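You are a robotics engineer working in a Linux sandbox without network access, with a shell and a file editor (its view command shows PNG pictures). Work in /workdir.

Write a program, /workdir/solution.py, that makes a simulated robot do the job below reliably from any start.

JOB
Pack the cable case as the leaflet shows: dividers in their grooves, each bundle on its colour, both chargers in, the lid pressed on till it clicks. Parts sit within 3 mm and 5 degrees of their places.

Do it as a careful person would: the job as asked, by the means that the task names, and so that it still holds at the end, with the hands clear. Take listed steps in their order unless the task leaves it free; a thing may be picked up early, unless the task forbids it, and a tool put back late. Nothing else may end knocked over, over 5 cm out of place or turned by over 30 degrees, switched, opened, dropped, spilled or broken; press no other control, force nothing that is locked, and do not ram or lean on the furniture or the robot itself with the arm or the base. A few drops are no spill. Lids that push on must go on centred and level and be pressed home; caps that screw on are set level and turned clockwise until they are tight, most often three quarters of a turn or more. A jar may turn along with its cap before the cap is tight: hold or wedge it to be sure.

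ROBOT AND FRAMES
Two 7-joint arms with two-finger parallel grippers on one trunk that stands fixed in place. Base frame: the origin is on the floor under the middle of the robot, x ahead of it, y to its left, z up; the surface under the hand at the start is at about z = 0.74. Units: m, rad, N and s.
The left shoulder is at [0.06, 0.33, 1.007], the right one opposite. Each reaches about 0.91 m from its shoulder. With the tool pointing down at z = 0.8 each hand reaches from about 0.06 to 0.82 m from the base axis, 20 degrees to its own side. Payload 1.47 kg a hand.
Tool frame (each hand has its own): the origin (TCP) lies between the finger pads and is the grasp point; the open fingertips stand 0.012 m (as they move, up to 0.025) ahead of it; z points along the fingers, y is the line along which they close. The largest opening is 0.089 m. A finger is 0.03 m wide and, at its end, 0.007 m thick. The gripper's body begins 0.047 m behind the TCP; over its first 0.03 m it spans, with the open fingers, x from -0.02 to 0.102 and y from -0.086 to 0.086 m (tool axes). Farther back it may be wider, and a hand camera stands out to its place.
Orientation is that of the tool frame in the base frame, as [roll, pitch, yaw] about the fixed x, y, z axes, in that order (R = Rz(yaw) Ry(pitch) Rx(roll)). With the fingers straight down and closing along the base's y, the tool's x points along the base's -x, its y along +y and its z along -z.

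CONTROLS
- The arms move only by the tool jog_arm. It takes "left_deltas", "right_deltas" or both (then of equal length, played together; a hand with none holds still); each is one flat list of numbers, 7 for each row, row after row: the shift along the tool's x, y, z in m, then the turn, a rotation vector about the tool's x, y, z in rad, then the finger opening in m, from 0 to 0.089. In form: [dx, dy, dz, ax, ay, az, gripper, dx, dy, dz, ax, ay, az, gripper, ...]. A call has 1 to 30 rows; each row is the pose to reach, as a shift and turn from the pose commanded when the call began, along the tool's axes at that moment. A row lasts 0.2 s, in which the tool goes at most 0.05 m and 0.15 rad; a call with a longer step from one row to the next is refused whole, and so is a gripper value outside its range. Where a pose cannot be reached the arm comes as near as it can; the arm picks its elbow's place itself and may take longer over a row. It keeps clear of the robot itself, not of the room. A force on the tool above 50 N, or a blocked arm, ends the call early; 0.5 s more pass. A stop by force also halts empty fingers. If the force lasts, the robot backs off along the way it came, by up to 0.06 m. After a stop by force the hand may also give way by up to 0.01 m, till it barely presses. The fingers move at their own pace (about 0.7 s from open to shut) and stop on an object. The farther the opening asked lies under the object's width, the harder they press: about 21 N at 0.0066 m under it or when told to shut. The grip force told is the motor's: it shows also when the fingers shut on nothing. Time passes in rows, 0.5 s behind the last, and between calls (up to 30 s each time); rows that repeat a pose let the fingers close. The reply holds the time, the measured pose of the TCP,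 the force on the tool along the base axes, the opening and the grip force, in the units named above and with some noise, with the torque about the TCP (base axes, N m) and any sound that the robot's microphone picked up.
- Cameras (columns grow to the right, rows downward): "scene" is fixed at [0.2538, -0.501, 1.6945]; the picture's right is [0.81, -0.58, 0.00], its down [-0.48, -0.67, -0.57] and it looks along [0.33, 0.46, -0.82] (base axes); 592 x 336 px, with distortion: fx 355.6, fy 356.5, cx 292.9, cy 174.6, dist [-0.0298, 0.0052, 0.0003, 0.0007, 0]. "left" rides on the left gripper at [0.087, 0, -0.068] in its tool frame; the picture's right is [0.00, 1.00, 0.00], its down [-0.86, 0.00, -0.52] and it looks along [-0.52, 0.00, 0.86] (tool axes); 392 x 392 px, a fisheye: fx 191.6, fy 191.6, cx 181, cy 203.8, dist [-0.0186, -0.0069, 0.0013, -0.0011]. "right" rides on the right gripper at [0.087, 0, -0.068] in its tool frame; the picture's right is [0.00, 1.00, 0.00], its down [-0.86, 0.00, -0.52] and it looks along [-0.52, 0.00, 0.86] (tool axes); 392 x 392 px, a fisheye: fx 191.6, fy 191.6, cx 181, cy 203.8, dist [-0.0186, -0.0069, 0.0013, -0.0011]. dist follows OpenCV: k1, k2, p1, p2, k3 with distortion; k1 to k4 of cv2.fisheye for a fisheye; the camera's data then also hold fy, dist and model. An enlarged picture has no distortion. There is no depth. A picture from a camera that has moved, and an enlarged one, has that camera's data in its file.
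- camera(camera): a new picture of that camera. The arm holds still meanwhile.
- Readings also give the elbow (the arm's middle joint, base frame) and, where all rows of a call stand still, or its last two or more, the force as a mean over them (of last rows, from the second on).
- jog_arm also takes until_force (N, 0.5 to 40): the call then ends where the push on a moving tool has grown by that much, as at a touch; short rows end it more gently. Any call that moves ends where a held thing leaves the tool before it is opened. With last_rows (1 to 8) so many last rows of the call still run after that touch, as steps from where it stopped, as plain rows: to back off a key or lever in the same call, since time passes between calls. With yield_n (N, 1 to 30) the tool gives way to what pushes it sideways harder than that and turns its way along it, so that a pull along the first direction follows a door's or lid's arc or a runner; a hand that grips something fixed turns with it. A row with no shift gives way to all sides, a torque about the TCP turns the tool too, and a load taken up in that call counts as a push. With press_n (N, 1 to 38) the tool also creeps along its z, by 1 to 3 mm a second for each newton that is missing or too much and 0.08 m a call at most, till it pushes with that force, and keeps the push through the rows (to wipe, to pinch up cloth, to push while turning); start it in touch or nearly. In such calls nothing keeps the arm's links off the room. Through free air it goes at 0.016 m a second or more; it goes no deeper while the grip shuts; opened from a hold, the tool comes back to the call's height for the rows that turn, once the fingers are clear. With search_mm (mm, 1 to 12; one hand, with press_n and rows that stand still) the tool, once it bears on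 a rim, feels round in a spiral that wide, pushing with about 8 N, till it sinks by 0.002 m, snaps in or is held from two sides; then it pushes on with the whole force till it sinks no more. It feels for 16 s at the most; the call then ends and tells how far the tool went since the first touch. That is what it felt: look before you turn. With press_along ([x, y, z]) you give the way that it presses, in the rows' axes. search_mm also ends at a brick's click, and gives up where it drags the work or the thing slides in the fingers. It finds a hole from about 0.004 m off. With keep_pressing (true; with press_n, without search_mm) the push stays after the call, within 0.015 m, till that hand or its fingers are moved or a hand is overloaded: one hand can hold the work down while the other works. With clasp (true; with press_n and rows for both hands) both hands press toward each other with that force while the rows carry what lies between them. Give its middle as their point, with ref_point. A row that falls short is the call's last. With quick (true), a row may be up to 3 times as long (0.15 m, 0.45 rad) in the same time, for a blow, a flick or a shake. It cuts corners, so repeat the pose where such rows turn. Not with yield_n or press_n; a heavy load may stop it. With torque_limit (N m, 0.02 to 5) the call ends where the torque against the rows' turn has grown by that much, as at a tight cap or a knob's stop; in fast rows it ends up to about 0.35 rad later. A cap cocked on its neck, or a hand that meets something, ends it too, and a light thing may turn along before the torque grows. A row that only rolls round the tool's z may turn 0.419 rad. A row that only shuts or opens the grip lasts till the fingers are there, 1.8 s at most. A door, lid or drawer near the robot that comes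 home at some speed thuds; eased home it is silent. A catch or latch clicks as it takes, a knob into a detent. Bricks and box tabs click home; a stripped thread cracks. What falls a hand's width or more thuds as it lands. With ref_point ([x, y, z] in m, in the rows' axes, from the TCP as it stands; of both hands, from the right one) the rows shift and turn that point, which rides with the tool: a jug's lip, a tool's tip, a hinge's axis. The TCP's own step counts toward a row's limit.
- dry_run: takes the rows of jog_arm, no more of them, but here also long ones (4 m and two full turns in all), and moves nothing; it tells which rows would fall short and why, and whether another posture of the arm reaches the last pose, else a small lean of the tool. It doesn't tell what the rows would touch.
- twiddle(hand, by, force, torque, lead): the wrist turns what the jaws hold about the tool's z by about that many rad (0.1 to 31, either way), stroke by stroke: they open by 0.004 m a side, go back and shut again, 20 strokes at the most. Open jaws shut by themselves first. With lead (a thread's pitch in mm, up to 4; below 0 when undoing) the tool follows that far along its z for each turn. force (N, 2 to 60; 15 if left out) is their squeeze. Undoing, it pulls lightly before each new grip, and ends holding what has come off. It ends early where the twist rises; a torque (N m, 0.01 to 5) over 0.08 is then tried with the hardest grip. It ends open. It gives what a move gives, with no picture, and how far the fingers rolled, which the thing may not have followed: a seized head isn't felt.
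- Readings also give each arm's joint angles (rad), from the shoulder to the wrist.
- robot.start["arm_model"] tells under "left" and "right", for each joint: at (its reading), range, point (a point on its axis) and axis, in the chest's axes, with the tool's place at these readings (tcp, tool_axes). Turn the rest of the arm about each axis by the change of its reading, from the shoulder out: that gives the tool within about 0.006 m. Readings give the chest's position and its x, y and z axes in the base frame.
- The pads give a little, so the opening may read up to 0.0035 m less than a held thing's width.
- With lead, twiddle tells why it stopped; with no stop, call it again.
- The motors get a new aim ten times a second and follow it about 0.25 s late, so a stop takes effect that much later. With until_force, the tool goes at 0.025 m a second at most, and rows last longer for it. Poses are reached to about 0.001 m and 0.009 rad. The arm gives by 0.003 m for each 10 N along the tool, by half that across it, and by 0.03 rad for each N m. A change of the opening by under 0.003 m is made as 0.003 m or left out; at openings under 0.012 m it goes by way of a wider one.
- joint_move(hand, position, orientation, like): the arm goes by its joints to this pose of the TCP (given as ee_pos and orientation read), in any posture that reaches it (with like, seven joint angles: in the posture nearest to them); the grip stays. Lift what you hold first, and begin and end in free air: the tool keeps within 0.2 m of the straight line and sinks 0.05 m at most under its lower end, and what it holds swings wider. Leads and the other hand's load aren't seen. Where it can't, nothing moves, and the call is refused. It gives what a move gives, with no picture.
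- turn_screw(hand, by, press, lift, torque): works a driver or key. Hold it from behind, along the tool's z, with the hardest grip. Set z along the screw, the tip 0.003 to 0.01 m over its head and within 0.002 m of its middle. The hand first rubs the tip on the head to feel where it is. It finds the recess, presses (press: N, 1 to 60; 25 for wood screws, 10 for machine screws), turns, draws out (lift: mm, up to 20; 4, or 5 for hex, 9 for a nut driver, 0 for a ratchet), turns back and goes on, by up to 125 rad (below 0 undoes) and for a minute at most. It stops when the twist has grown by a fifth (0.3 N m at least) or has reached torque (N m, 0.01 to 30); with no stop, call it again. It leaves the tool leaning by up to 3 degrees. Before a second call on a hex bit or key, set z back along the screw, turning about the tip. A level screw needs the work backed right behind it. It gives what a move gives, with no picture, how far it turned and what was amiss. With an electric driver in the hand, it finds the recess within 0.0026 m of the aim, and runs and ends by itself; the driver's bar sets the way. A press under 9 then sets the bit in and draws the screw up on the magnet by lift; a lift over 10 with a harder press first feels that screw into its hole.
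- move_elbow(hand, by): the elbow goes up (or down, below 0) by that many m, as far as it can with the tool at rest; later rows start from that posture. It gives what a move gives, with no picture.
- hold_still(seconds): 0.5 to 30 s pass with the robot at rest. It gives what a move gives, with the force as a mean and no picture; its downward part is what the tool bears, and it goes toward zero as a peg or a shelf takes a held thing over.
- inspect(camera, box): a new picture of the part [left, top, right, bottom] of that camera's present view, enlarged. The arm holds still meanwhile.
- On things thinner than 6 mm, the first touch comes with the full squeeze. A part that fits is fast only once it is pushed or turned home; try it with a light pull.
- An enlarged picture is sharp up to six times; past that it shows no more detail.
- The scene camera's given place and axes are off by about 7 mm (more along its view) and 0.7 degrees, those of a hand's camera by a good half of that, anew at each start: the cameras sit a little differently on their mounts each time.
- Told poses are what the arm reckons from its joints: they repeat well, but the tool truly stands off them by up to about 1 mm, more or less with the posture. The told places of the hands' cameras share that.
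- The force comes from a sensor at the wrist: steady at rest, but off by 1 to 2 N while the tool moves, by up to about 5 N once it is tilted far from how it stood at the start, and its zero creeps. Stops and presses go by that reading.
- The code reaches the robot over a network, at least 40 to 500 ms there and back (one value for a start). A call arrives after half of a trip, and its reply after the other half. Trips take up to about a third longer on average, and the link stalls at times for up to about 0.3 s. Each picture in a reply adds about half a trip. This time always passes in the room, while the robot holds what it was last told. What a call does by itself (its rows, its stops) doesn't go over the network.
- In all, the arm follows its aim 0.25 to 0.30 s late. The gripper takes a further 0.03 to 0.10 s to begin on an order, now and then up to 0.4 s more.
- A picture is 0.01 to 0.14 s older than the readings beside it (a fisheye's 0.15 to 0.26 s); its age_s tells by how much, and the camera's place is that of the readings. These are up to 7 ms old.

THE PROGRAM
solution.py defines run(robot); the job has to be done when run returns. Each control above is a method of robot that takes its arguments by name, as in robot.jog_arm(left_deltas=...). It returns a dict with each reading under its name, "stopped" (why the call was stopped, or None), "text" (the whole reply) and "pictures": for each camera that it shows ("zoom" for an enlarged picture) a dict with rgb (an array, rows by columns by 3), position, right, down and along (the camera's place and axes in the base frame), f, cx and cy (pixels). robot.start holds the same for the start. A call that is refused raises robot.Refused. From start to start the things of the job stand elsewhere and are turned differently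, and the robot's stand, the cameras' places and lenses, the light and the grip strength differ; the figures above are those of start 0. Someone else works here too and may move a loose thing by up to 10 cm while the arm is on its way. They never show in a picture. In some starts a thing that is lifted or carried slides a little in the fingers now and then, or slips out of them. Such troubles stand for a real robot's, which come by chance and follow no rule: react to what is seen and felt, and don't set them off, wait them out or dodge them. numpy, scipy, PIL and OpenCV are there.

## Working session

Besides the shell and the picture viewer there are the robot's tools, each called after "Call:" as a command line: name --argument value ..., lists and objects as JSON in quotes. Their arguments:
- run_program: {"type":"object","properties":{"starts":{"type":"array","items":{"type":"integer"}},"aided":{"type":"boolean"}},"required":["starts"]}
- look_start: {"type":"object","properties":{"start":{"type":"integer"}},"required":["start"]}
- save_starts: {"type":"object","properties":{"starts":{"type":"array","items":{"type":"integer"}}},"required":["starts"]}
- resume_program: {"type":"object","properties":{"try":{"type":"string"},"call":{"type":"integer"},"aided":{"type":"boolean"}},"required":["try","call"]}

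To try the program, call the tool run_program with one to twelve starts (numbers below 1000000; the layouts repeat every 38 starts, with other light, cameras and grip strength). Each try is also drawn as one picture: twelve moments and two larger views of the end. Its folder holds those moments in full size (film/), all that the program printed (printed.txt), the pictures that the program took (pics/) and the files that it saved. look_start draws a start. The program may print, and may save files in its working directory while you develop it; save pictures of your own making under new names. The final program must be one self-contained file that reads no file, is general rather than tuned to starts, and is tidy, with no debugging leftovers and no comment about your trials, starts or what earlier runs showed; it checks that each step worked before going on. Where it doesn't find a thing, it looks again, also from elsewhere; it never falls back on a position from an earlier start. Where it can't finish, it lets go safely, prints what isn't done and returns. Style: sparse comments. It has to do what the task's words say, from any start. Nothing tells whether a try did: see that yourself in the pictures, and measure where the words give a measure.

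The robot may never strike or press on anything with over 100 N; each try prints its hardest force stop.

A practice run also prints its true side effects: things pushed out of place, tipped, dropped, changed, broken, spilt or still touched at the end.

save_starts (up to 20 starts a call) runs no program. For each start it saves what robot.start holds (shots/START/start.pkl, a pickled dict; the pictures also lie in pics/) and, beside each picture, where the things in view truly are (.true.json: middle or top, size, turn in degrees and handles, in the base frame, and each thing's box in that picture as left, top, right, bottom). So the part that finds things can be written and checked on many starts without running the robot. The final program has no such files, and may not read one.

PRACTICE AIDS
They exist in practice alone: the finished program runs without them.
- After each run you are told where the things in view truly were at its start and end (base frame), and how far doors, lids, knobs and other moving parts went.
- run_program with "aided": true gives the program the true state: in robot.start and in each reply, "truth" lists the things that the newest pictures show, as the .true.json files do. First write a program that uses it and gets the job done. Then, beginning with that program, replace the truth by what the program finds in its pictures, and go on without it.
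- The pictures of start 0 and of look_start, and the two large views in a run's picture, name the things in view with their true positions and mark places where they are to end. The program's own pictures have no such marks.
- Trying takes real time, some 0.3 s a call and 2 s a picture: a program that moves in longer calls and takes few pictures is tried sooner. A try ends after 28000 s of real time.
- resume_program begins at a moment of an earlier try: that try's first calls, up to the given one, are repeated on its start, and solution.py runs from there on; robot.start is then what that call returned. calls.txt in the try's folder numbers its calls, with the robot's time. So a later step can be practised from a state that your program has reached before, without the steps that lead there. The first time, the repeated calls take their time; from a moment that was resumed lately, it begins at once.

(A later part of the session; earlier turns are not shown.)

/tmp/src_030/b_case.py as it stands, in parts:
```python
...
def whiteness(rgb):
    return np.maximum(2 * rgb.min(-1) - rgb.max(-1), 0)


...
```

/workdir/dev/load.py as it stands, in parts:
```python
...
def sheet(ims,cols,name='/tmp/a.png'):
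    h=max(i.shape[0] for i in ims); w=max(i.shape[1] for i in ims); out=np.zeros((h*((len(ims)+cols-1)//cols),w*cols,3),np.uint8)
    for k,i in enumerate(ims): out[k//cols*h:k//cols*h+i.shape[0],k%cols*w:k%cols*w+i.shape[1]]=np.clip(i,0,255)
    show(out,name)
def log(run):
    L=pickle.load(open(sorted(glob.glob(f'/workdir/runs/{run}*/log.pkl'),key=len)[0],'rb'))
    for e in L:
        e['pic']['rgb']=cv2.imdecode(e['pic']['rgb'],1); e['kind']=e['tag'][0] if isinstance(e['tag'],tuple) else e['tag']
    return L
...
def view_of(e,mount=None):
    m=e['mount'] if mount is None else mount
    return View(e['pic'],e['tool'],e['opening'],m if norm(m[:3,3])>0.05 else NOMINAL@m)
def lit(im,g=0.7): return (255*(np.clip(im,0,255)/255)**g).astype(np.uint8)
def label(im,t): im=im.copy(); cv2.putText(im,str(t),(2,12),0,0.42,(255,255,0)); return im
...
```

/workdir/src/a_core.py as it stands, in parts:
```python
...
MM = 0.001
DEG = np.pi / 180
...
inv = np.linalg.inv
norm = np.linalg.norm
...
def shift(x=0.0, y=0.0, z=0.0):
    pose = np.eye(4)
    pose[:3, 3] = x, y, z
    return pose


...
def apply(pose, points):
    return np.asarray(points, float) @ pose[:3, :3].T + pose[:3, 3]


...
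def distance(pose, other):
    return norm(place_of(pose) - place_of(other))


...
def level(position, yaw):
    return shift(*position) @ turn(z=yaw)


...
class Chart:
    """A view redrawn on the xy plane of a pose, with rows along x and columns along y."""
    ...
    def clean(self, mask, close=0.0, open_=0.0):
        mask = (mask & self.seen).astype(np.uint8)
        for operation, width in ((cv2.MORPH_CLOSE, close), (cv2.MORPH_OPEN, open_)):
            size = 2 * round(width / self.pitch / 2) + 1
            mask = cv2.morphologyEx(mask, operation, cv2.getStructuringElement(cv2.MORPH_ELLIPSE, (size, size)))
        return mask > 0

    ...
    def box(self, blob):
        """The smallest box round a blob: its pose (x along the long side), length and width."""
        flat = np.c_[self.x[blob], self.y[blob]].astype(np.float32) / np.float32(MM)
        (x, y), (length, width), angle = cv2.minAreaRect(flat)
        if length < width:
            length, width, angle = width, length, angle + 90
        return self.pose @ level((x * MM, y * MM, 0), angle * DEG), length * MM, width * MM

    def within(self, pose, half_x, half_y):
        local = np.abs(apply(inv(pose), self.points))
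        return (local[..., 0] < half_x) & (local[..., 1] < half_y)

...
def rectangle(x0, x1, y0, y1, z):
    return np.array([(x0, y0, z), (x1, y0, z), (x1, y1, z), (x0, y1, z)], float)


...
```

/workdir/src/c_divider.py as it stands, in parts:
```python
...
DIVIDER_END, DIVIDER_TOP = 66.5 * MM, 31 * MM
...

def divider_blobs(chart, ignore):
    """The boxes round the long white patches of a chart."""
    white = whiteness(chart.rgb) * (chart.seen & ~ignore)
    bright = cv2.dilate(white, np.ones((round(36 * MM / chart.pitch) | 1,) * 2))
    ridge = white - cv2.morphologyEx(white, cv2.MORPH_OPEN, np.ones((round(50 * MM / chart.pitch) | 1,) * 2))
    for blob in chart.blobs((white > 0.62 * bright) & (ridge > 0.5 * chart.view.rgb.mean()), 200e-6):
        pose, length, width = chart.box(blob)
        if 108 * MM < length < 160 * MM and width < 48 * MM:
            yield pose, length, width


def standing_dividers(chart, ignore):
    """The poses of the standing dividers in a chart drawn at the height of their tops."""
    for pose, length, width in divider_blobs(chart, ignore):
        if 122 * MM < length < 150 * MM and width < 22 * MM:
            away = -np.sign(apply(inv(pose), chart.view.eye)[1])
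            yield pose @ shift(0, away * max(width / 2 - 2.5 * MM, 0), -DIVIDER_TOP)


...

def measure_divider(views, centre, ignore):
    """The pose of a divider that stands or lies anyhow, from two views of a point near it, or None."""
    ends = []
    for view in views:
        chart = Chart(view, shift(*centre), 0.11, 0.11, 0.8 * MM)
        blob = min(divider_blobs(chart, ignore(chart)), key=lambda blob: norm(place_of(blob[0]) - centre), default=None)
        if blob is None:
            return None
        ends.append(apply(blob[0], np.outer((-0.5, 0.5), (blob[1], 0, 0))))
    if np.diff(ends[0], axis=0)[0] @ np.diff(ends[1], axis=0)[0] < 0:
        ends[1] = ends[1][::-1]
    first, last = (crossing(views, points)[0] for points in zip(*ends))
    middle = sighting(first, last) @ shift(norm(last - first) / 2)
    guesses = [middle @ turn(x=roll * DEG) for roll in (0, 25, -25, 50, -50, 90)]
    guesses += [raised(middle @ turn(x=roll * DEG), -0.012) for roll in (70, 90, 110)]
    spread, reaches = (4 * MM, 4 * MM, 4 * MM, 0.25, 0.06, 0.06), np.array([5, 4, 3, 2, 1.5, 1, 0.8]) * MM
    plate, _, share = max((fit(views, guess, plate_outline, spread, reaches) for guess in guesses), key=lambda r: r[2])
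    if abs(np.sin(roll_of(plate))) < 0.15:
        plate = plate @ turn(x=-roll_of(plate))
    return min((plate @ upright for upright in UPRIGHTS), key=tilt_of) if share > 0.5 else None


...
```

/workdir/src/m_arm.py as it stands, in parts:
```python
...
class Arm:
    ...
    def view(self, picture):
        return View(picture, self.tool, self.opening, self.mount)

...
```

View /tmp/a.png

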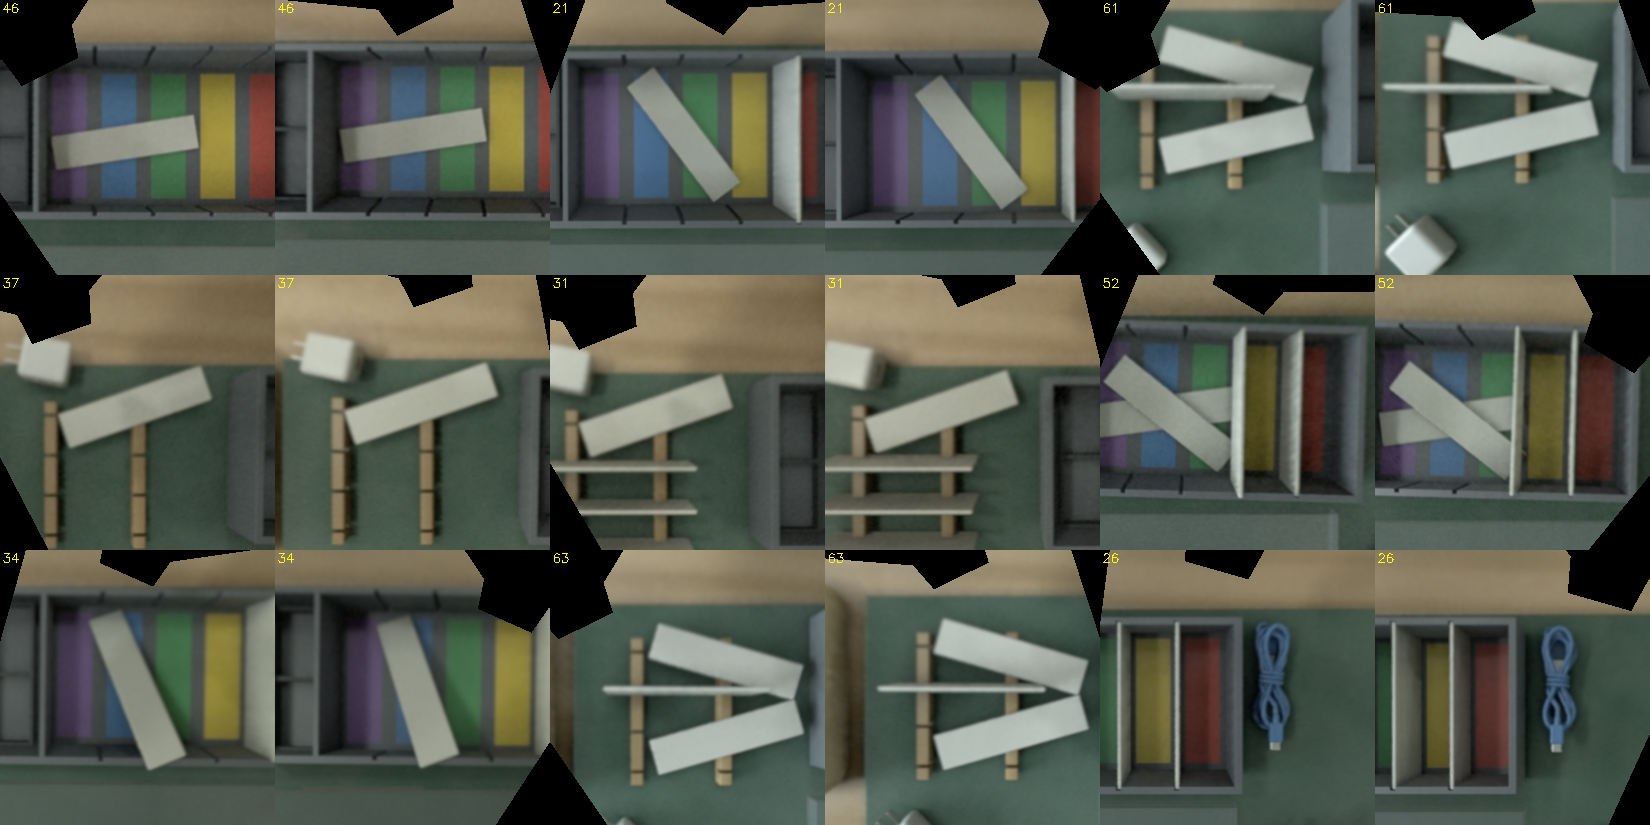

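```bash
cd /workdir && cat > /tmp/t51.py <<'E'
exec(open('/workdir/dev/load.py').read())
D=pickle.load(open('/tmp/divs.pkl','rb'))
ims=[]
for i in map(int,sys.argv[1:]):
    d=D[i]
    for v in d['V']:
        chart=Chart(v,shift(*d['c']),0.11,0.11,1.1*MM)
        white = whiteness(chart.rgb) * chart.seen
        bright = cv2.dilate(white, np.ones((round(36 * MM / chart.pitch) | 1,) * 2))
        ridge = white - cv2.morphologyEx(white, cv2.MORPH_OPEN, np.ones((round(50 * MM / chart.pitch) | 1,) * 2))
        a,b=(white > 0.62 * bright),(ridge > 0.5 * chart.view.rgb.mean())
        ims.append(label(np.dstack([a*120+0,b*120,(a&b)*255]).astype(np.uint8),i))
sheet(ims,6)
E
python3 /tmp/t51.py 46 52 60 63 26 31
```

```text
(no output)
```

View /tmp/a.png

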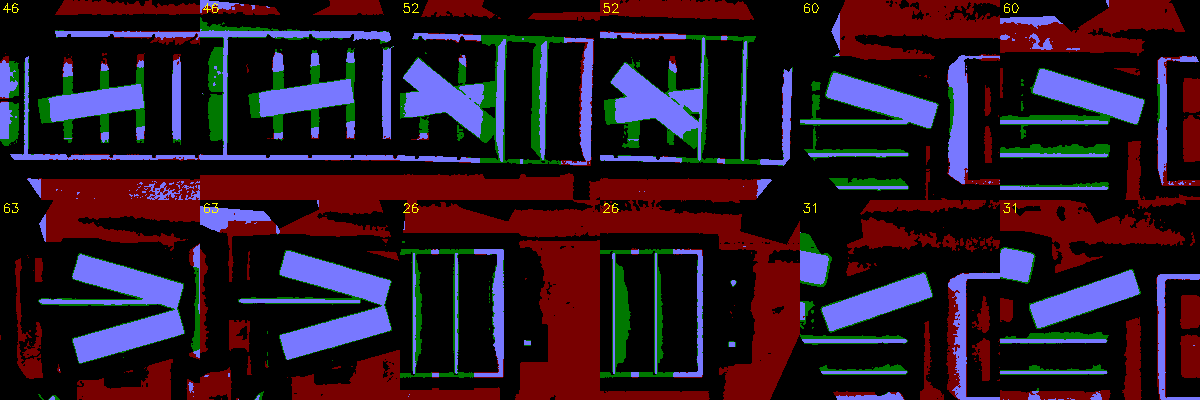

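```bash
cd /workdir && python3 - <<'E'
def sub(f,a,b,n=1):
    s=open(f).read(); assert s.count(a)>=1,(f,a); open(f,'w').write(s.replace(a,b) if n==0 else s.replace(a,b,n))
s=open('src/c_divider.py').read()
i=s.index('def divider_blobs'); j=s.index('def standing_dividers')
s=s[:i]+'''def strips(chart, blob):
    """Yields the poses of the divider-sized rectangles that a patch fills."""
    x, y = np.mgrid[-75:76:2, -75:76:2] * MM
    size = np.round(np.array(blob.shape[::-1]) * chart.pitch / 0.002).astype(int)
    image = cv2.resize(np.float32(blob), size, interpolation=cv2.INTER_AREA)
    for _ in range(3):
        best = 0.55, None
        for yaw in np.arange(0, 180, 3) * DEG:
            along, across = np.abs(x * np.cos(yaw) + y * np.sin(yaw)), np.abs(y * np.cos(yaw) - x * np.sin(yaw))
            inside, around = ((along < 0.064 + band) & (across < 0.014 + band) for band in (0, 0.008))
            score = cv2.filter2D(image, -1, (1.6 * inside - 0.6 * around) / inside.sum(), borderType=cv2.BORDER_CONSTANT)
            if score.max() > best[0]:
                cell = np.argwhere(score > score.max() - 0.01).mean(0)
                best = score.max(), level((*(cell + 0.5) * 0.002 + (chart.x[0, 0], chart.y[0, 0]), 0), yaw)
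        if best[1] is None:
            return
        yield chart.pose @ best[1]
        image -= cv2.resize(np.float32(chart.within(chart.pose @ best[1], 0.05, 0.016)), size) * image * 0.6


def divider_blobs(chart, ignore):
    """The boxes round the long white patches of a chart; patches that run together are told apart."""
    white = whiteness(chart.rgb) * (chart.seen & ~ignore)
    bright = cv2.dilate(white, np.ones((round(36 * MM / chart.pitch) | 1,) * 2))
    ridge = white - cv2.morphologyEx(white, cv2.MORPH_OPEN, np.ones((round(50 * MM / chart.pitch) | 1,) * 2))
    for blob in chart.blobs((white > 0.62 * bright) & (ridge > 0.5 * chart.view.rgb.mean()), 200e-6):
        pose, length, width = chart.box(blob)
        if 108 * MM < length < 160 * MM and width < 38 * MM:
            yield pose, length, width
        elif chart.clean(blob, 0, 18 * MM).sum() * chart.pitch**2 > 2200e-6:
            yield from ((pose, 2 * DIVIDER_END, DIVIDER_TOP) for pose in strips(chart, blob))


'''+s[j:]
i=s.index('def measure_divider'); j=s.index('    if np.diff(ends[0]')
s=s[:i]+'''def measure_divider(views, box, ignore):
    """The pose of a divider that stands or lies anyhow, from two views across a box near it, or None."""
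    ends = []
    for view in views:
        chart = Chart(view, box, 0.11, 0.08, 0.8 * MM)
        blobs = (blob for blob in divider_blobs(chart, ignore(chart)) if abs(blob[0][:3, 0] @ box[:3, 0]) > 0.95)
        if (blob := min(blobs, key=lambda blob: distance(blob[0], box), default=None)) is None:
            return None
        ends.append(apply(blob[0], np.outer((-0.5, 0.5), (blob[1], 0, 0))))
'''+s[j:]
open('src/c_divider.py','w').write(s)
E
cat > /tmp/t52.py <<'E'
exec(open('/workdir/dev/load.py').read())
D=pickle.load(open('/tmp/divs.pkl','rb'))
none=lambda ch:np.zeros(ch.x.shape,bool)
ims=[]
for i in map(int,sys.argv[1:]):
    d=D[i]
    for v in d['V']:
        chart=Chart(v,shift(*d['c']),0.11,0.11,1.1*MM); im=lit(chart.rgb); t0=time.time()
        for p,l,w in divider_blobs(chart,none(chart)):
            q=apply(inv(chart.pose)@p,rectangle(-l/2,l/2,-w/2,w/2,0))[:,1::-1]
            cv2.polylines(im,[np.int32((q+0.11)/chart.pitch)],True,(255,0,255))
        ims.append(label(im,f'{i} {time.time()-t0:.1f}'))
sheet(ims,6)
E
python3 /tmp/t52.py 46 52 60 63 49 55 64 34 39
```

```text
(no output)
```

View /tmp/a.png

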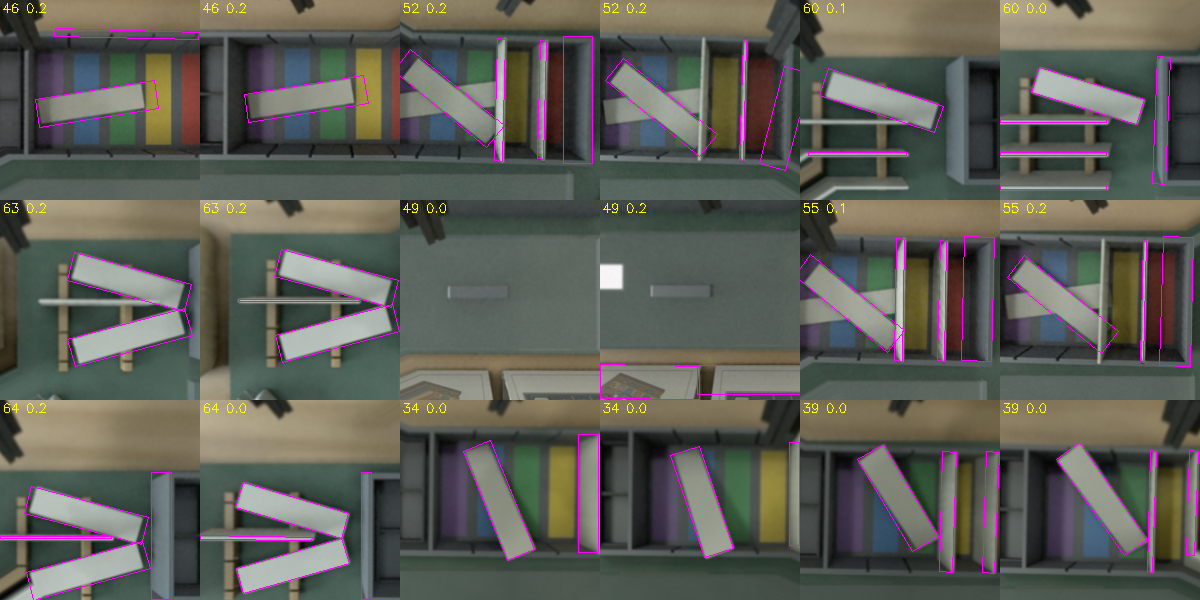

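```bash
cd /workdir && python3 - <<'E'
exec(open('/workdir/dev/load.py').read())
ims=[]
for run in ('038_start35','038_start16','038_start1','037_start12'):
    E=[e for e in log(run) if 'examine_divider' in e['stack']]
    k=0;seen=set()
    for e in E:
        v=view_of(e)
        for t in e['truth']:
            if t['name']=='case divider' and t['tilt'] in(89,90,91) and norm(np.array(t['centre'])-v.eye)<0.19 and tuple(t['centre']) not in seen and k<3:
                ch=Chart(v,level(t['centre'],t['yaw']*DEG+np.pi/2),0.02,0.072,0.3*MM)
                if ch.seen.all():
                    seen.add(tuple(t['centre'])); g=ch.rgb.mean(2); m=np.median(g[30:100,60:420]); ims.append(label(np.dstack([np.clip((g/m-0.8)*800,0,255)]*3).astype(np.uint8),run[2:]+str(e['n']))); k+=1; print(t)
sheet(ims,3)
E
```

```text
{'name': 'case divider', 'centre': [0.445, 0.09, 0.741], 'size': [0.133, 0.003, 0.031], 'yaw': -90.0, 'tilt': 90, 'foot_top_z': [0.74, 0.743]}
{'name': 'case divider', 'centre': [0.394, 0.04, 0.741], 'size': [0.133, 0.003, 0.031], 'yaw': -90.0, 'tilt': 90, 'foot_top_z': [0.74, 0.743]}
{'name': 'case divider', 'centre': [0.394, 0.09, 0.741], 'size': [0.133, 0.003, 0.031], 'yaw': -90.0, 'tilt': 90, 'foot_top_z': [0.74, 0.743]}
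```

View /tmp/a.png

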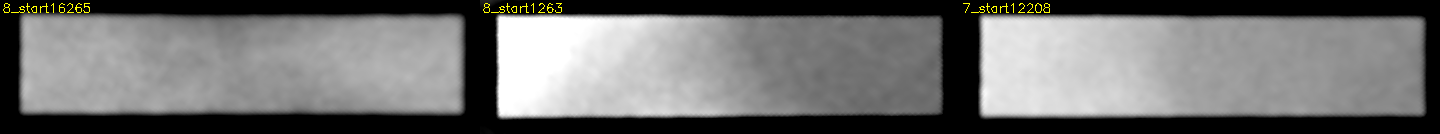

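```bash
cd /workdir; ls; wc -l src/*; cat build.sh; cat src/a_core.py src/b_case.py
```

```text
build.sh
dev
lay.py
lay2.py
pics
runs
shots
solution.py
src
start0
  401 src/a_core.py
   97 src/b_case.py
  105 src/c_divider.py
  110 src/d_bundle.py
   49 src/e_charger.py
   30 src/f_lid.py
  236 src/m_arm.py
  377 src/p_job.py
  413 src/q_pack.py
    4 src/z_run.py
 1822 total
#!/bin/bash
cd /workdir; cat src/*.py "$@" > solution.py; python3 -c "import ast;ast.parse(open('solution.py').read())"; wc -l solution.py
"""Packs the cable case: dividers, cable bundles, chargers, lid."""

import itertools
from contextlib import suppress
from dataclasses import dataclass, replace

import cv2
import numpy as np
from scipy.ndimage import binary_fill_holes, gaussian_filter1d
from scipy.spatial.transform import Rotation
from scipy.stats import theilslopes

cv2.setNumThreads(1)

MM = 0.001
DEG = np.pi / 180
TABLE = 0.74
CRUISE, CARRY = TABLE + 0.125, TABLE + 0.104
LYING = (3 * MM, 3 * MM, 0.5 * MM, 0.001, 0.001, 0.03)
inv = np.linalg.inv
norm = np.linalg.norm


class Setback(Exception):
    """A step did not work; it may be tried again."""


class Blocked(Setback):
    """The fingers could not take a thing at the place they tried."""


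class OutOfReach(Setback):
    """No arm can get to a place."""


# Poses are 4 x 4 matrices.


def shift(x=0.0, y=0.0, z=0.0):
    pose = np.eye(4)
    pose[:3, 3] = x, y, z
    return pose


def turn(x=0.0, y=0.0, z=0.0):
    pose = np.eye(4)
    pose[:3, :3] = cv2.Rodrigues(np.array([x, y, z], float))[0]
    return pose


def frame(origin, axes):
    pose = shift(*origin)
    pose[:3, :3] = Rotation.from_matrix(np.transpose(axes)).as_matrix()
    return pose


def step(change):
    return shift(*change[:3]) @ turn(*change[3:])


def change_of(pose):
    return np.r_[pose[:3, 3], Rotation.from_matrix(pose[:3, :3]).as_rotvec()]


def apply(pose, points):
    return np.asarray(points, float) @ pose[:3, :3].T + pose[:3, 3]


def place_of(pose):
    return pose[:3, 3].copy()


def yaw_of(pose):
    return np.arctan2(pose[1, 0], pose[0, 0])


def roll_of(pose):
    return np.arctan2(pose[2, 1], pose[2, 2])


def distance(pose, other):
    return norm(place_of(pose) - place_of(other))


def tilt_of(pose):
    return np.arccos(np.clip(pose[2, 2], -1, 1))


def level(position, yaw):
    return shift(*position) @ turn(z=yaw)


def raised(pose, height):
    return shift(z=height) @ pose


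def aloft(pose, height=CRUISE):
    return raised(pose, max(height - pose[2, 3], 0))


def backed(tool, length):
    """The tool's pose drawn back upwards, within the plane of its pads."""
    way = np.array([0, 0, 1]) - tool[2, 1] * tool[:3, 1]
    return shift(*length * way / norm(way)) @ tool


def twisted(pose, angle):
    return level(place_of(pose), angle) @ shift(*-place_of(pose)) @ pose


def heading(tool):
    return np.arctan2(tool[0, 1], -tool[1, 1])


def wrap(angle):
    return (angle + np.pi) % (2 * np.pi) - np.pi


def corners(low, high):
    return np.array(list(itertools.product(*zip(low, high))), float)


def hand(yaw, lean=0.0, roll=0.0):
    """Fingers down, camera towards yaw; lean swings the fingers towards the camera's side."""
    return turn(z=yaw) @ turn(x=np.pi + roll) @ turn(y=lean)


def finger_length(opening):
    return 0.025 - 0.013 * (max(opening - 0.008, 0) / 0.081) ** 2.6


def pinch(spot, yaw=0.0, lean=0.0, roll=0.0, width=0.0):
    """The tool's pose with the fingertips over a spot and their lowest corner level with it."""
    return spot @ shift(z=0.015 * abs(np.sin(lean))) @ hand(yaw, lean, roll) @ shift(z=-finger_length(width))


def sighting(start, end):
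    """The pose at start whose x points at end and whose y is level."""
    x, y, z = end - start
    return level(start, np.arctan2(y, x)) @ turn(y=-np.arctan2(z, np.hypot(x, y)))


def between(start, end, part):
    change = change_of(inv(start) @ end)
    return start @ step(part * change)


# Pictures.


class View:
    """A picture from a hand's camera, which rides at mount on the tool."""

    def __init__(self, picture, tool, opening, mount):
        self.rgb = cv2.GaussianBlur(picture["rgb"].astype(np.float32), (0, 0), 0.7)
        self.focal = np.array([picture["f"], picture.get("fy", picture["f"])])
        self.centre = np.array([picture["cx"], picture["cy"]]) - 0.5
        self.model, self.dist = picture.get("model"), np.array(picture.get("dist", []), float)
        self.camera, self.tool, self.opening = tool @ mount, tool, opening

    @property
    def eye(self):
        return self.camera[:3, 3]

    def project(self, points):
        local = (np.asarray(points) - self.eye) @ self.camera[:3, :3]
        side, depth = local[..., :2], local[..., 2:]
        if self.model == "fisheye":
            radius = norm(side, axis=-1, keepdims=True) + 1e-9
            angle = np.arctan2(radius, depth)
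            side = side / radius * angle * np.polyval([*self.dist[::-1], 1], np.minimum(angle, 1.3) ** 2)
        else:
            side = side / np.maximum(depth, 1e-3)
        return side * self.focal + self.centre

    def pixel_size(self, point):
        return norm(point - self.eye) / self.focal[0]

    def sees(self, points):
        pixels = self.project(points)
        seen = ((pixels > 2) & (pixels < np.array(self.rgb.shape[1::-1]) - 3)).all(-1)
        if self.model == "fisheye":
            seen &= norm(pixels - self.centre, axis=-1) < 0.98 * self.focal[0]
        if self.tool is None:
            return seen
        eye, local = apply(inv(self.tool), self.eye), apply(inv(self.tool), points)
        half = self.opening / 2
        for x in np.linspace(-0.016, 0.016, 5):
            part = (eye[0] - x) / np.maximum(eye[0] - local[..., 0], 1e-6)
            y = np.abs(eye[1] + part * (local[..., 1] - eye[1]))
            z = eye[2] + part * (local[..., 2] - eye[2])
            inner = half - MM - np.clip(-0.02 - z, 0, 1) * 1.5
            outer = half + 0.0155 + np.clip(0.006 - z, 0, 1) * 1.1
            finger = (z < finger_length(self.opening) + MM) & (y > inner) & (y < outer)
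            seen &= ~((part < 1) & (finger | (z < -0.04)))
        return seen

    def sample(self, pixels):
        pixels = np.ascontiguousarray(pixels, np.float32)
        return cv2.remap(self.rgb, pixels, None, cv2.INTER_LINEAR, borderMode=cv2.BORDER_REPLICATE)


class Chart:
    """A view redrawn on the xy plane of a pose, with rows along x and columns along y."""

    def __init__(self, view, pose, half_x, half_y, pitch):
        self.view, self.pose, self.pitch = view, pose, pitch
        self.x, self.y = np.meshgrid(
            np.arange(-half_x, half_x, pitch), np.arange(-half_y, half_y, pitch), indexing="ij"
        )
        self.points = apply(pose, np.dstack([self.x, self.y, 0 * self.x]))
        self.seen = view.sees(self.points)
        self.rgb = view.sample(view.project(self.points))

    def clean(self, mask, close=0.0, open_=0.0):
        mask = (mask & self.seen).astype(np.uint8)
        for operation, width in ((cv2.MORPH_CLOSE, close), (cv2.MORPH_OPEN, open_)):
            size = 2 * round(width / self.pitch / 2) + 1
            mask = cv2.morphologyEx(mask, operation, cv2.getStructuringElement(cv2.MORPH_ELLIPSE, (size, size)))
        return mask > 0

    def blobs(self, mask, least_area):
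        count, labels, stats, _ = cv2.connectedComponentsWithStats(mask.astype(np.uint8))
        areas = stats[:, cv2.CC_STAT_AREA] * self.pitch**2
        return [labels == k for k in sorted(range(1, count), key=lambda k: -areas[k]) if areas[k] >= least_area]

    def box(self, blob):
        """The smallest box round a blob: its pose (x along the long side), length and width."""
        flat = np.c_[self.x[blob], self.y[blob]].astype(np.float32) / np.float32(MM)
        (x, y), (length, width), angle = cv2.minAreaRect(flat)
        if length < width:
            length, width, angle = width, length, angle + 90
        return self.pose @ level((x * MM, y * MM, 0), angle * DEG), length * MM, width * MM

    def within(self, pose, half_x, half_y):
        local = np.abs(apply(inv(pose), self.points))
        return (local[..., 0] < half_x) & (local[..., 1] < half_y)

    def covered_by(self, points):
        """The cells in which a convex thing with these corners is seen."""
        flat = apply(inv(self.pose), at_height(self.view, points, self.pose[2, 3]))[:, 1::-1]
        cells = (flat - (self.y[0, 0], self.x[0, 0])) / self.pitch
        return cv2.fillConvexPoly(np.zeros(self.x.shape, np.uint8), cv2.convexHull(np.int32(cells.round())), 1) > 0

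    def middle(self, mask):
        return self.points[mask].mean(0)

    def average(self, image, x, y, length, width):
        """For each cell, the image's mean over a box whose middle lies (x, y) from it."""
        size = max(1, round(width / self.pitch)) | 1, max(1, round(length / self.pitch)) | 1
        move = np.float32([[1, 0, -y / self.pitch], [0, 1, -x / self.pitch]])
        return cv2.warpAffine(cv2.blur(np.float32(image), size), move, image.shape[::-1], borderMode=cv2.BORDER_REPLICATE)


def at_height(view, points, height):
    """Where the lines of sight through the points pass a height."""
    return view.eye + (points - view.eye) * (height - view.eye[2]) / (points[..., 2:] - view.eye[2])


def crossing(views, points):
    """Where the lines of sight through the points meet, and by how much they miss each other."""
    sights = [(point - view.eye) / norm(point - view.eye) for view, point in zip(views, points)]
    across = [np.eye(3) - np.outer(sight, sight) for sight in sights]
    point = np.linalg.solve(sum(across), sum(a @ view.eye for a, view in zip(across, views)))
    return point, sum(norm(a @ (point - view.eye)) for a, view in zip(across, views))


# Fitting a thing's edges to pictures. An edge point holds its place, its direction and the
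# colour weights whose sum rises towards the left of that direction.


def edge(start, end, weights, spacing=4 * MM):
    start, end = np.array(start, float), np.array(end, float)
    length = norm(end - start)
    count = max(1, round(length / spacing))
    points = start + np.outer((np.arange(count) + 0.5) / count, end - start)
    return np.c_[points, np.tile(np.r_[(end - start) / length, weights], (count, 1))]


def loop(points, weights, spacing=4 * MM):
    return np.vstack([edge(a, b, weights, spacing) for a, b in zip(points, np.roll(points, -1, 0))])


def rectangle(x0, x1, y0, y1, z):
    return np.array([(x0, y0, z), (x1, y0, z), (x1, y1, z), (x0, y1, z)], float)


def silhouette(view, pose, vertices, weights, spacing):
    pixels = view.project(apply(pose, vertices)).astype(np.float32)
    order = cv2.convexHull(pixels, clockwise=True, returnPoints=False)[:, 0]
    hull = vertices[order]
    sides = [(a, b) for a, b in zip(hull, np.roll(hull, -1, 0)) if norm(b - a) > 0.6 * spacing]
    return np.vstack([edge(a, b, weights, spacing) for a, b in sides])


def edge_pixels(view, pose, edges):
    pixels = view.project(apply(pose, edges[:, :3]))
    along = view.project(apply(pose, edges[:, :3] + MM * edges[:, 3:6])) - pixels
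    along /= norm(along, axis=1, keepdims=True) + 1e-9
    return pixels, along, np.c_[along[:, 1], -along[:, 0]]


def match_edges(view, pose, edges, reach):
    """For each edge point: the pixel where the picture shows it, its normal and whether it was found."""
    pixels, along, normal = edge_pixels(view, pose, edges)
    span = max(reach / view.pixel_size(place_of(pose)), 2.0)
    offsets = np.arange(-span - 1.5, span + 1.51, 0.5)
    line = pixels[:, None] + offsets[None, :, None] * normal[:, None]
    colours = np.mean([view.sample(line + t * along[:, None]) for t in (-2, 0, 2)], axis=0)
    slope = 2 * gaussian_filter1d((colours * edges[:, None, 6:]).sum(2), 1.2, axis=1, order=1)
    slope /= 0.5 * (colours.mean(2) + view.rgb.mean())
    best = 2 + np.argmax((slope * np.exp(-0.5 * (offsets / span) ** 2))[:, 2:-2], axis=1)
    rows = np.arange(len(best))
    best += np.argmax([slope[rows, best + k] for k in (-1, 0, 1)], axis=0) - 1
    before, peak, after = (slope[rows, best + k] for k in (-1, 0, 1))
    found = (peak > 0.015) & (peak >= before) & (peak >= after)
    fraction = np.clip(0.5 * (before - after) / (before - 2 * peak + after - 1e-9), -1, 1)
    return pixels + normal * (offsets[best] + 0.5 * fraction)[:, None], normal, found


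def visible_edges(view, pose, outline):
    edges = outline(view, pose)
    return edges[view.sees(apply(pose, edges[:, :3]))]


def slide_to_edges(view, pose, outline, reach, swing, pitch):
    """The shift and yaw, on a grid, at which the outline meets the most contrast."""
    edges = visible_edges(view, pose, outline)
    if len(edges) < 8:
        return pose
    blur = max(0.6 * pitch / view.pixel_size(place_of(pose)), 0.7)
    smooth = cv2.GaussianBlur(np.log(view.rgb + 12), (0, 0), blur)
    lever = norm(edges[:, :2], axis=1).max()
    grid = np.arange(-round(reach / pitch), round(reach / pitch) + 1) * pitch
    shifts = np.array([(x, y, 0) for x in grid for y in grid]) @ pose[:3, :3].T
    best = -np.inf, pose
    for yaw in np.arange(-round(swing * lever / pitch), round(swing * lever / pitch) + 1) * pitch / lever:
        turned = pose @ turn(z=yaw)
        normal = edge_pixels(view, turned, edges)[2] * blur
        pixels = view.project(apply(turned, edges[:, :3])[None] + shifts[:, None])
        inner, outer = (cv2.remap(smooth, np.float32(pixels + s * normal), None, cv2.INTER_LINEAR,
                                  borderMode=cv2.BORDER_REPLICATE) for s in (1, -1))
        score = np.tanh(4 * ((inner - outer) * edges[:, 6:]).sum(2)).sum(1)
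        if score.max() > best[0]:
            best = score.max(), shift(*shifts[score.argmax()]) @ turned
    return best[1]


def fit(views, pose, outline, spread, reaches, mount_spread=None):
    """Refines a pose, and with mount_spread the camera's mount, on the edges in the views.

    spread is the expected error of each of the pose's six freedoms. Returns the pose, the
    mount's correction and the share of the edge points that were met.
    """
    prior = np.r_[spread, mount_spread or ()] + 1e-7
    state = np.zeros(len(prior))
    cameras = [view.camera for view in views]

    def adopt(state):
        mount = step(state[6:]) if mount_spread else np.eye(4)
        for view, camera in zip(views, cameras):
            view.camera = camera @ mount
        return pose @ step(state[:6]), mount

    def misses(state):
        now = adopt(state)[0]
        return np.concatenate([
            ((view.project(apply(now, points)) - pixels) * normal).sum(1) * view.pixel_size(place_of(now))
            for view, points, pixels, normal in matches
        ])

    for reach in reaches:
        now, matches, total = adopt(state)[0], [], 0
        for view in views:
            edges = visible_edges(view, now, outline)
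            total += len(edges)
            if len(edges):
                pixels, normal, found = match_edges(view, now, edges, reach)
                matches.append((view, edges[found, :3], pixels[found], normal[found]))
        if sum(len(match[1]) for match in matches) < 6:
            return (*adopt(0 * state), 0.0)
        miss = misses(state)
        slopes = np.array([(misses(state + d) - miss) / 1e-5 for d in 1e-5 * np.eye(len(state))]).T * prior
        move = np.zeros(len(state))
        for scale in np.geomspace(reach, max(reach / 5, 0.2 * MM), 6):
            weight = 1 / (1 + ((miss + slopes @ move) / scale) ** 2) ** 1.5 / (0.6 * MM) ** 2
            normal_matrix = slopes.T * weight @ slopes + np.eye(len(state))
            move = -np.linalg.solve(normal_matrix, slopes.T * weight @ miss + state / prior)
        state = state + move * prior
    tolerance = max(0.5 * MM, 0.7 * views[0].pixel_size(place_of(pose)))
    share = (np.abs(misses(state)) < tolerance).sum() / total
    return (*adopt(state), share)


def refine(view, pose, outline, reach, spread, least_share):
    """A thing's pose within reach of a guess, or None."""
    if reach > 3 * MM:
        lever = np.abs(outline(view, pose)[:, :2]).max()
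        pose = slide_to_edges(view, pose, outline, reach, min(0.7 * reach / lever, 0.2), max(reach / 7, MM))
    pose, _, share = fit([view], pose, outline, spread, np.array([3, 2, 1.5, 1, 0.8]) * MM)
    return pose if share > least_share else None


# The case. Its origin is the middle of its underside; y runs from the charger bay to the red lane.

COLOURS = ("purple", "blue", "green", "yellow", "red")
HUES = ((272, 28), (212, 18), (128, 26), (52, 11), (4, 14))
CONTRASTS = np.array([(0.3, -1, 0.7), (-1, 0.1, 0.9), (-0.7, 1, -0.3), (0.55, 0.45, -1), (1, -0.5, -0.5)])
BLUISH, WHITISH = np.array([(-0.3, 0.1, 1.0), (0.4, 0.2, 0.5)])
FLOOR, RIM = 4 * MM, 36 * MM
LANES = (-57.9 + 46 * np.arange(5)) * MM
GROOVES = (-35.1 + 46 * np.arange(4)) * MM
BAY = -116.3 * MM
PATCH_EDGES = np.vstack([
    loop(rectangle(-58 * MM, 58 * MM, y - 16 * MM, y + 16 * MM, FLOOR), weights, 7 * MM)
    for y, weights in zip(LANES, CONTRASTS)
])
OUTER_EDGES = loop(rectangle(-70, 70, -155, 155, 36) * MM, BLUISH, 5 * MM)
INNER_EDGES = np.vstack([
    loop(rectangle(-64, 64, y0, y1, 36)[::-1] * MM, BLUISH, 5 * MM) for y0, y1 in ((-149, -83.6), (-79.5, 149))
])


def colour_mask(rgb, colour):
    hue, saturation, value = cv2.split(cv2.cvtColor(rgb / 255, cv2.COLOR_RGB2HSV))
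    middle, width = HUES[colour]
    least = (0.2, 0.36, 0.38, 0.5, 0.4)[colour]
    return (np.abs((hue - middle + 180) % 360 - 180) < width) & (saturation > least) & (value > 0.07)


def whiteness(rgb):
    return np.maximum(2 * rgb.min(-1) - rgb.max(-1), 0)


def case_outline(grooves=(), patches=True):
    """The edges of the case with dividers in these grooves."""
    def outline(view, pose):
        eye = apply(inv(pose), view.eye)
        facing = np.cross(INNER_EDGES[:, 3:6], eye - INNER_EDGES[:, :3])[:, 2] < -8 * MM
        edges = [OUTER_EDGES, INNER_EDGES[facing]]
        for y in GROOVES[list(grooves)]:
            far = np.sign(y - eye[1])
            edges.append(edge(*[(x * far, y + 1.9 * MM * far, RIM) for x in (0.06, -0.06)], WHITISH, 5 * MM))
        if patches:
            floor = PATCH_EDGES[:, :3]
            mouth = floor + (eye - floor) * (RIM - FLOOR) / (eye[2] - FLOOR)
            clear = (np.abs(mouth[:, 0]) < 62 * MM) & (mouth[:, 1] > -78 * MM) & (mouth[:, 1] < 147 * MM)
            for y in GROOVES[list(grooves)]:
                clear &= (floor[:, 1] - y) * (mouth[:, 1] - y) > 3.5 * MM * np.abs(floor[:, 1] - y)
            edges.append(PATCH_EDGES[clear])
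        return np.vstack(edges)

    return outline


def spot_case(view, height):
    """The case's rough pose from its row of five colours, or None."""
    chart = Chart(view, shift(0.55, 0, height + FLOOR), 0.4, 0.65, 4 * MM)
    maps = [cv2.blur(np.float32(colour_mask(chart.rgb, k) & chart.seen), (5, 5)) for k in range(5)]
    best = 0, None
    for yaw in np.arange(0, 360, 4) * DEG:
        score = 0
        for share, y in zip(maps, LANES):
            total = 0
            for x in (-0.044, -0.015, 0.015, 0.044):
                rows, columns, _ = apply(turn(z=yaw), (x, y, 0)) / chart.pitch
                total = total + cv2.warpAffine(share, np.float32([[1, 0, -columns], [0, 1, -rows]]), share.shape[::-1])
            score = score + np.sqrt(total / 4) / 5
        if score.max() > best[0]:
            x, y, _ = chart.points[score >= score.max() - 1e-3].mean(0)
            best = score.max(), level((x, y, height), yaw)
    return best[1] if best[0] > 0.62 else None


def lanes_agree(view, pose):
    votes = []
    for colour, y in enumerate(LANES):
        points = apply(pose, [(x, y + side, 0.018) for x in np.linspace(-0.04, 0.04, 9) for side in (-0.007, 0.007)])
        points = points[view.sees(points)]
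        if len(points) > 8:
            votes.append(np.argmax(CONTRASTS @ view.sample(view.project(points)[None])[0].mean(0)) == colour)
    return 2 * sum(votes) >= len(votes)


def fit_case(view, pose, outline, reach):
    """The case's pose near a guess, or None."""
    found = refine(view, pose, outline, reach, LYING, 0.4)
    if found is None or not lanes_agree(view, found):
        return None
    return level((*found[:2, 3], pose[2, 3]), yaw_of(found))


def over_case(chart, case):
    """The cells of a chart in which the case is seen."""
    return np.any([
        (np.abs(apply(inv(case), at_height(chart.view, chart.points, case[2, 3] + z))[..., :2]) < (0.072, 0.157)).all(-1)
        for z in (RIM, RIM / 2, 0)
    ], axis=0)
```

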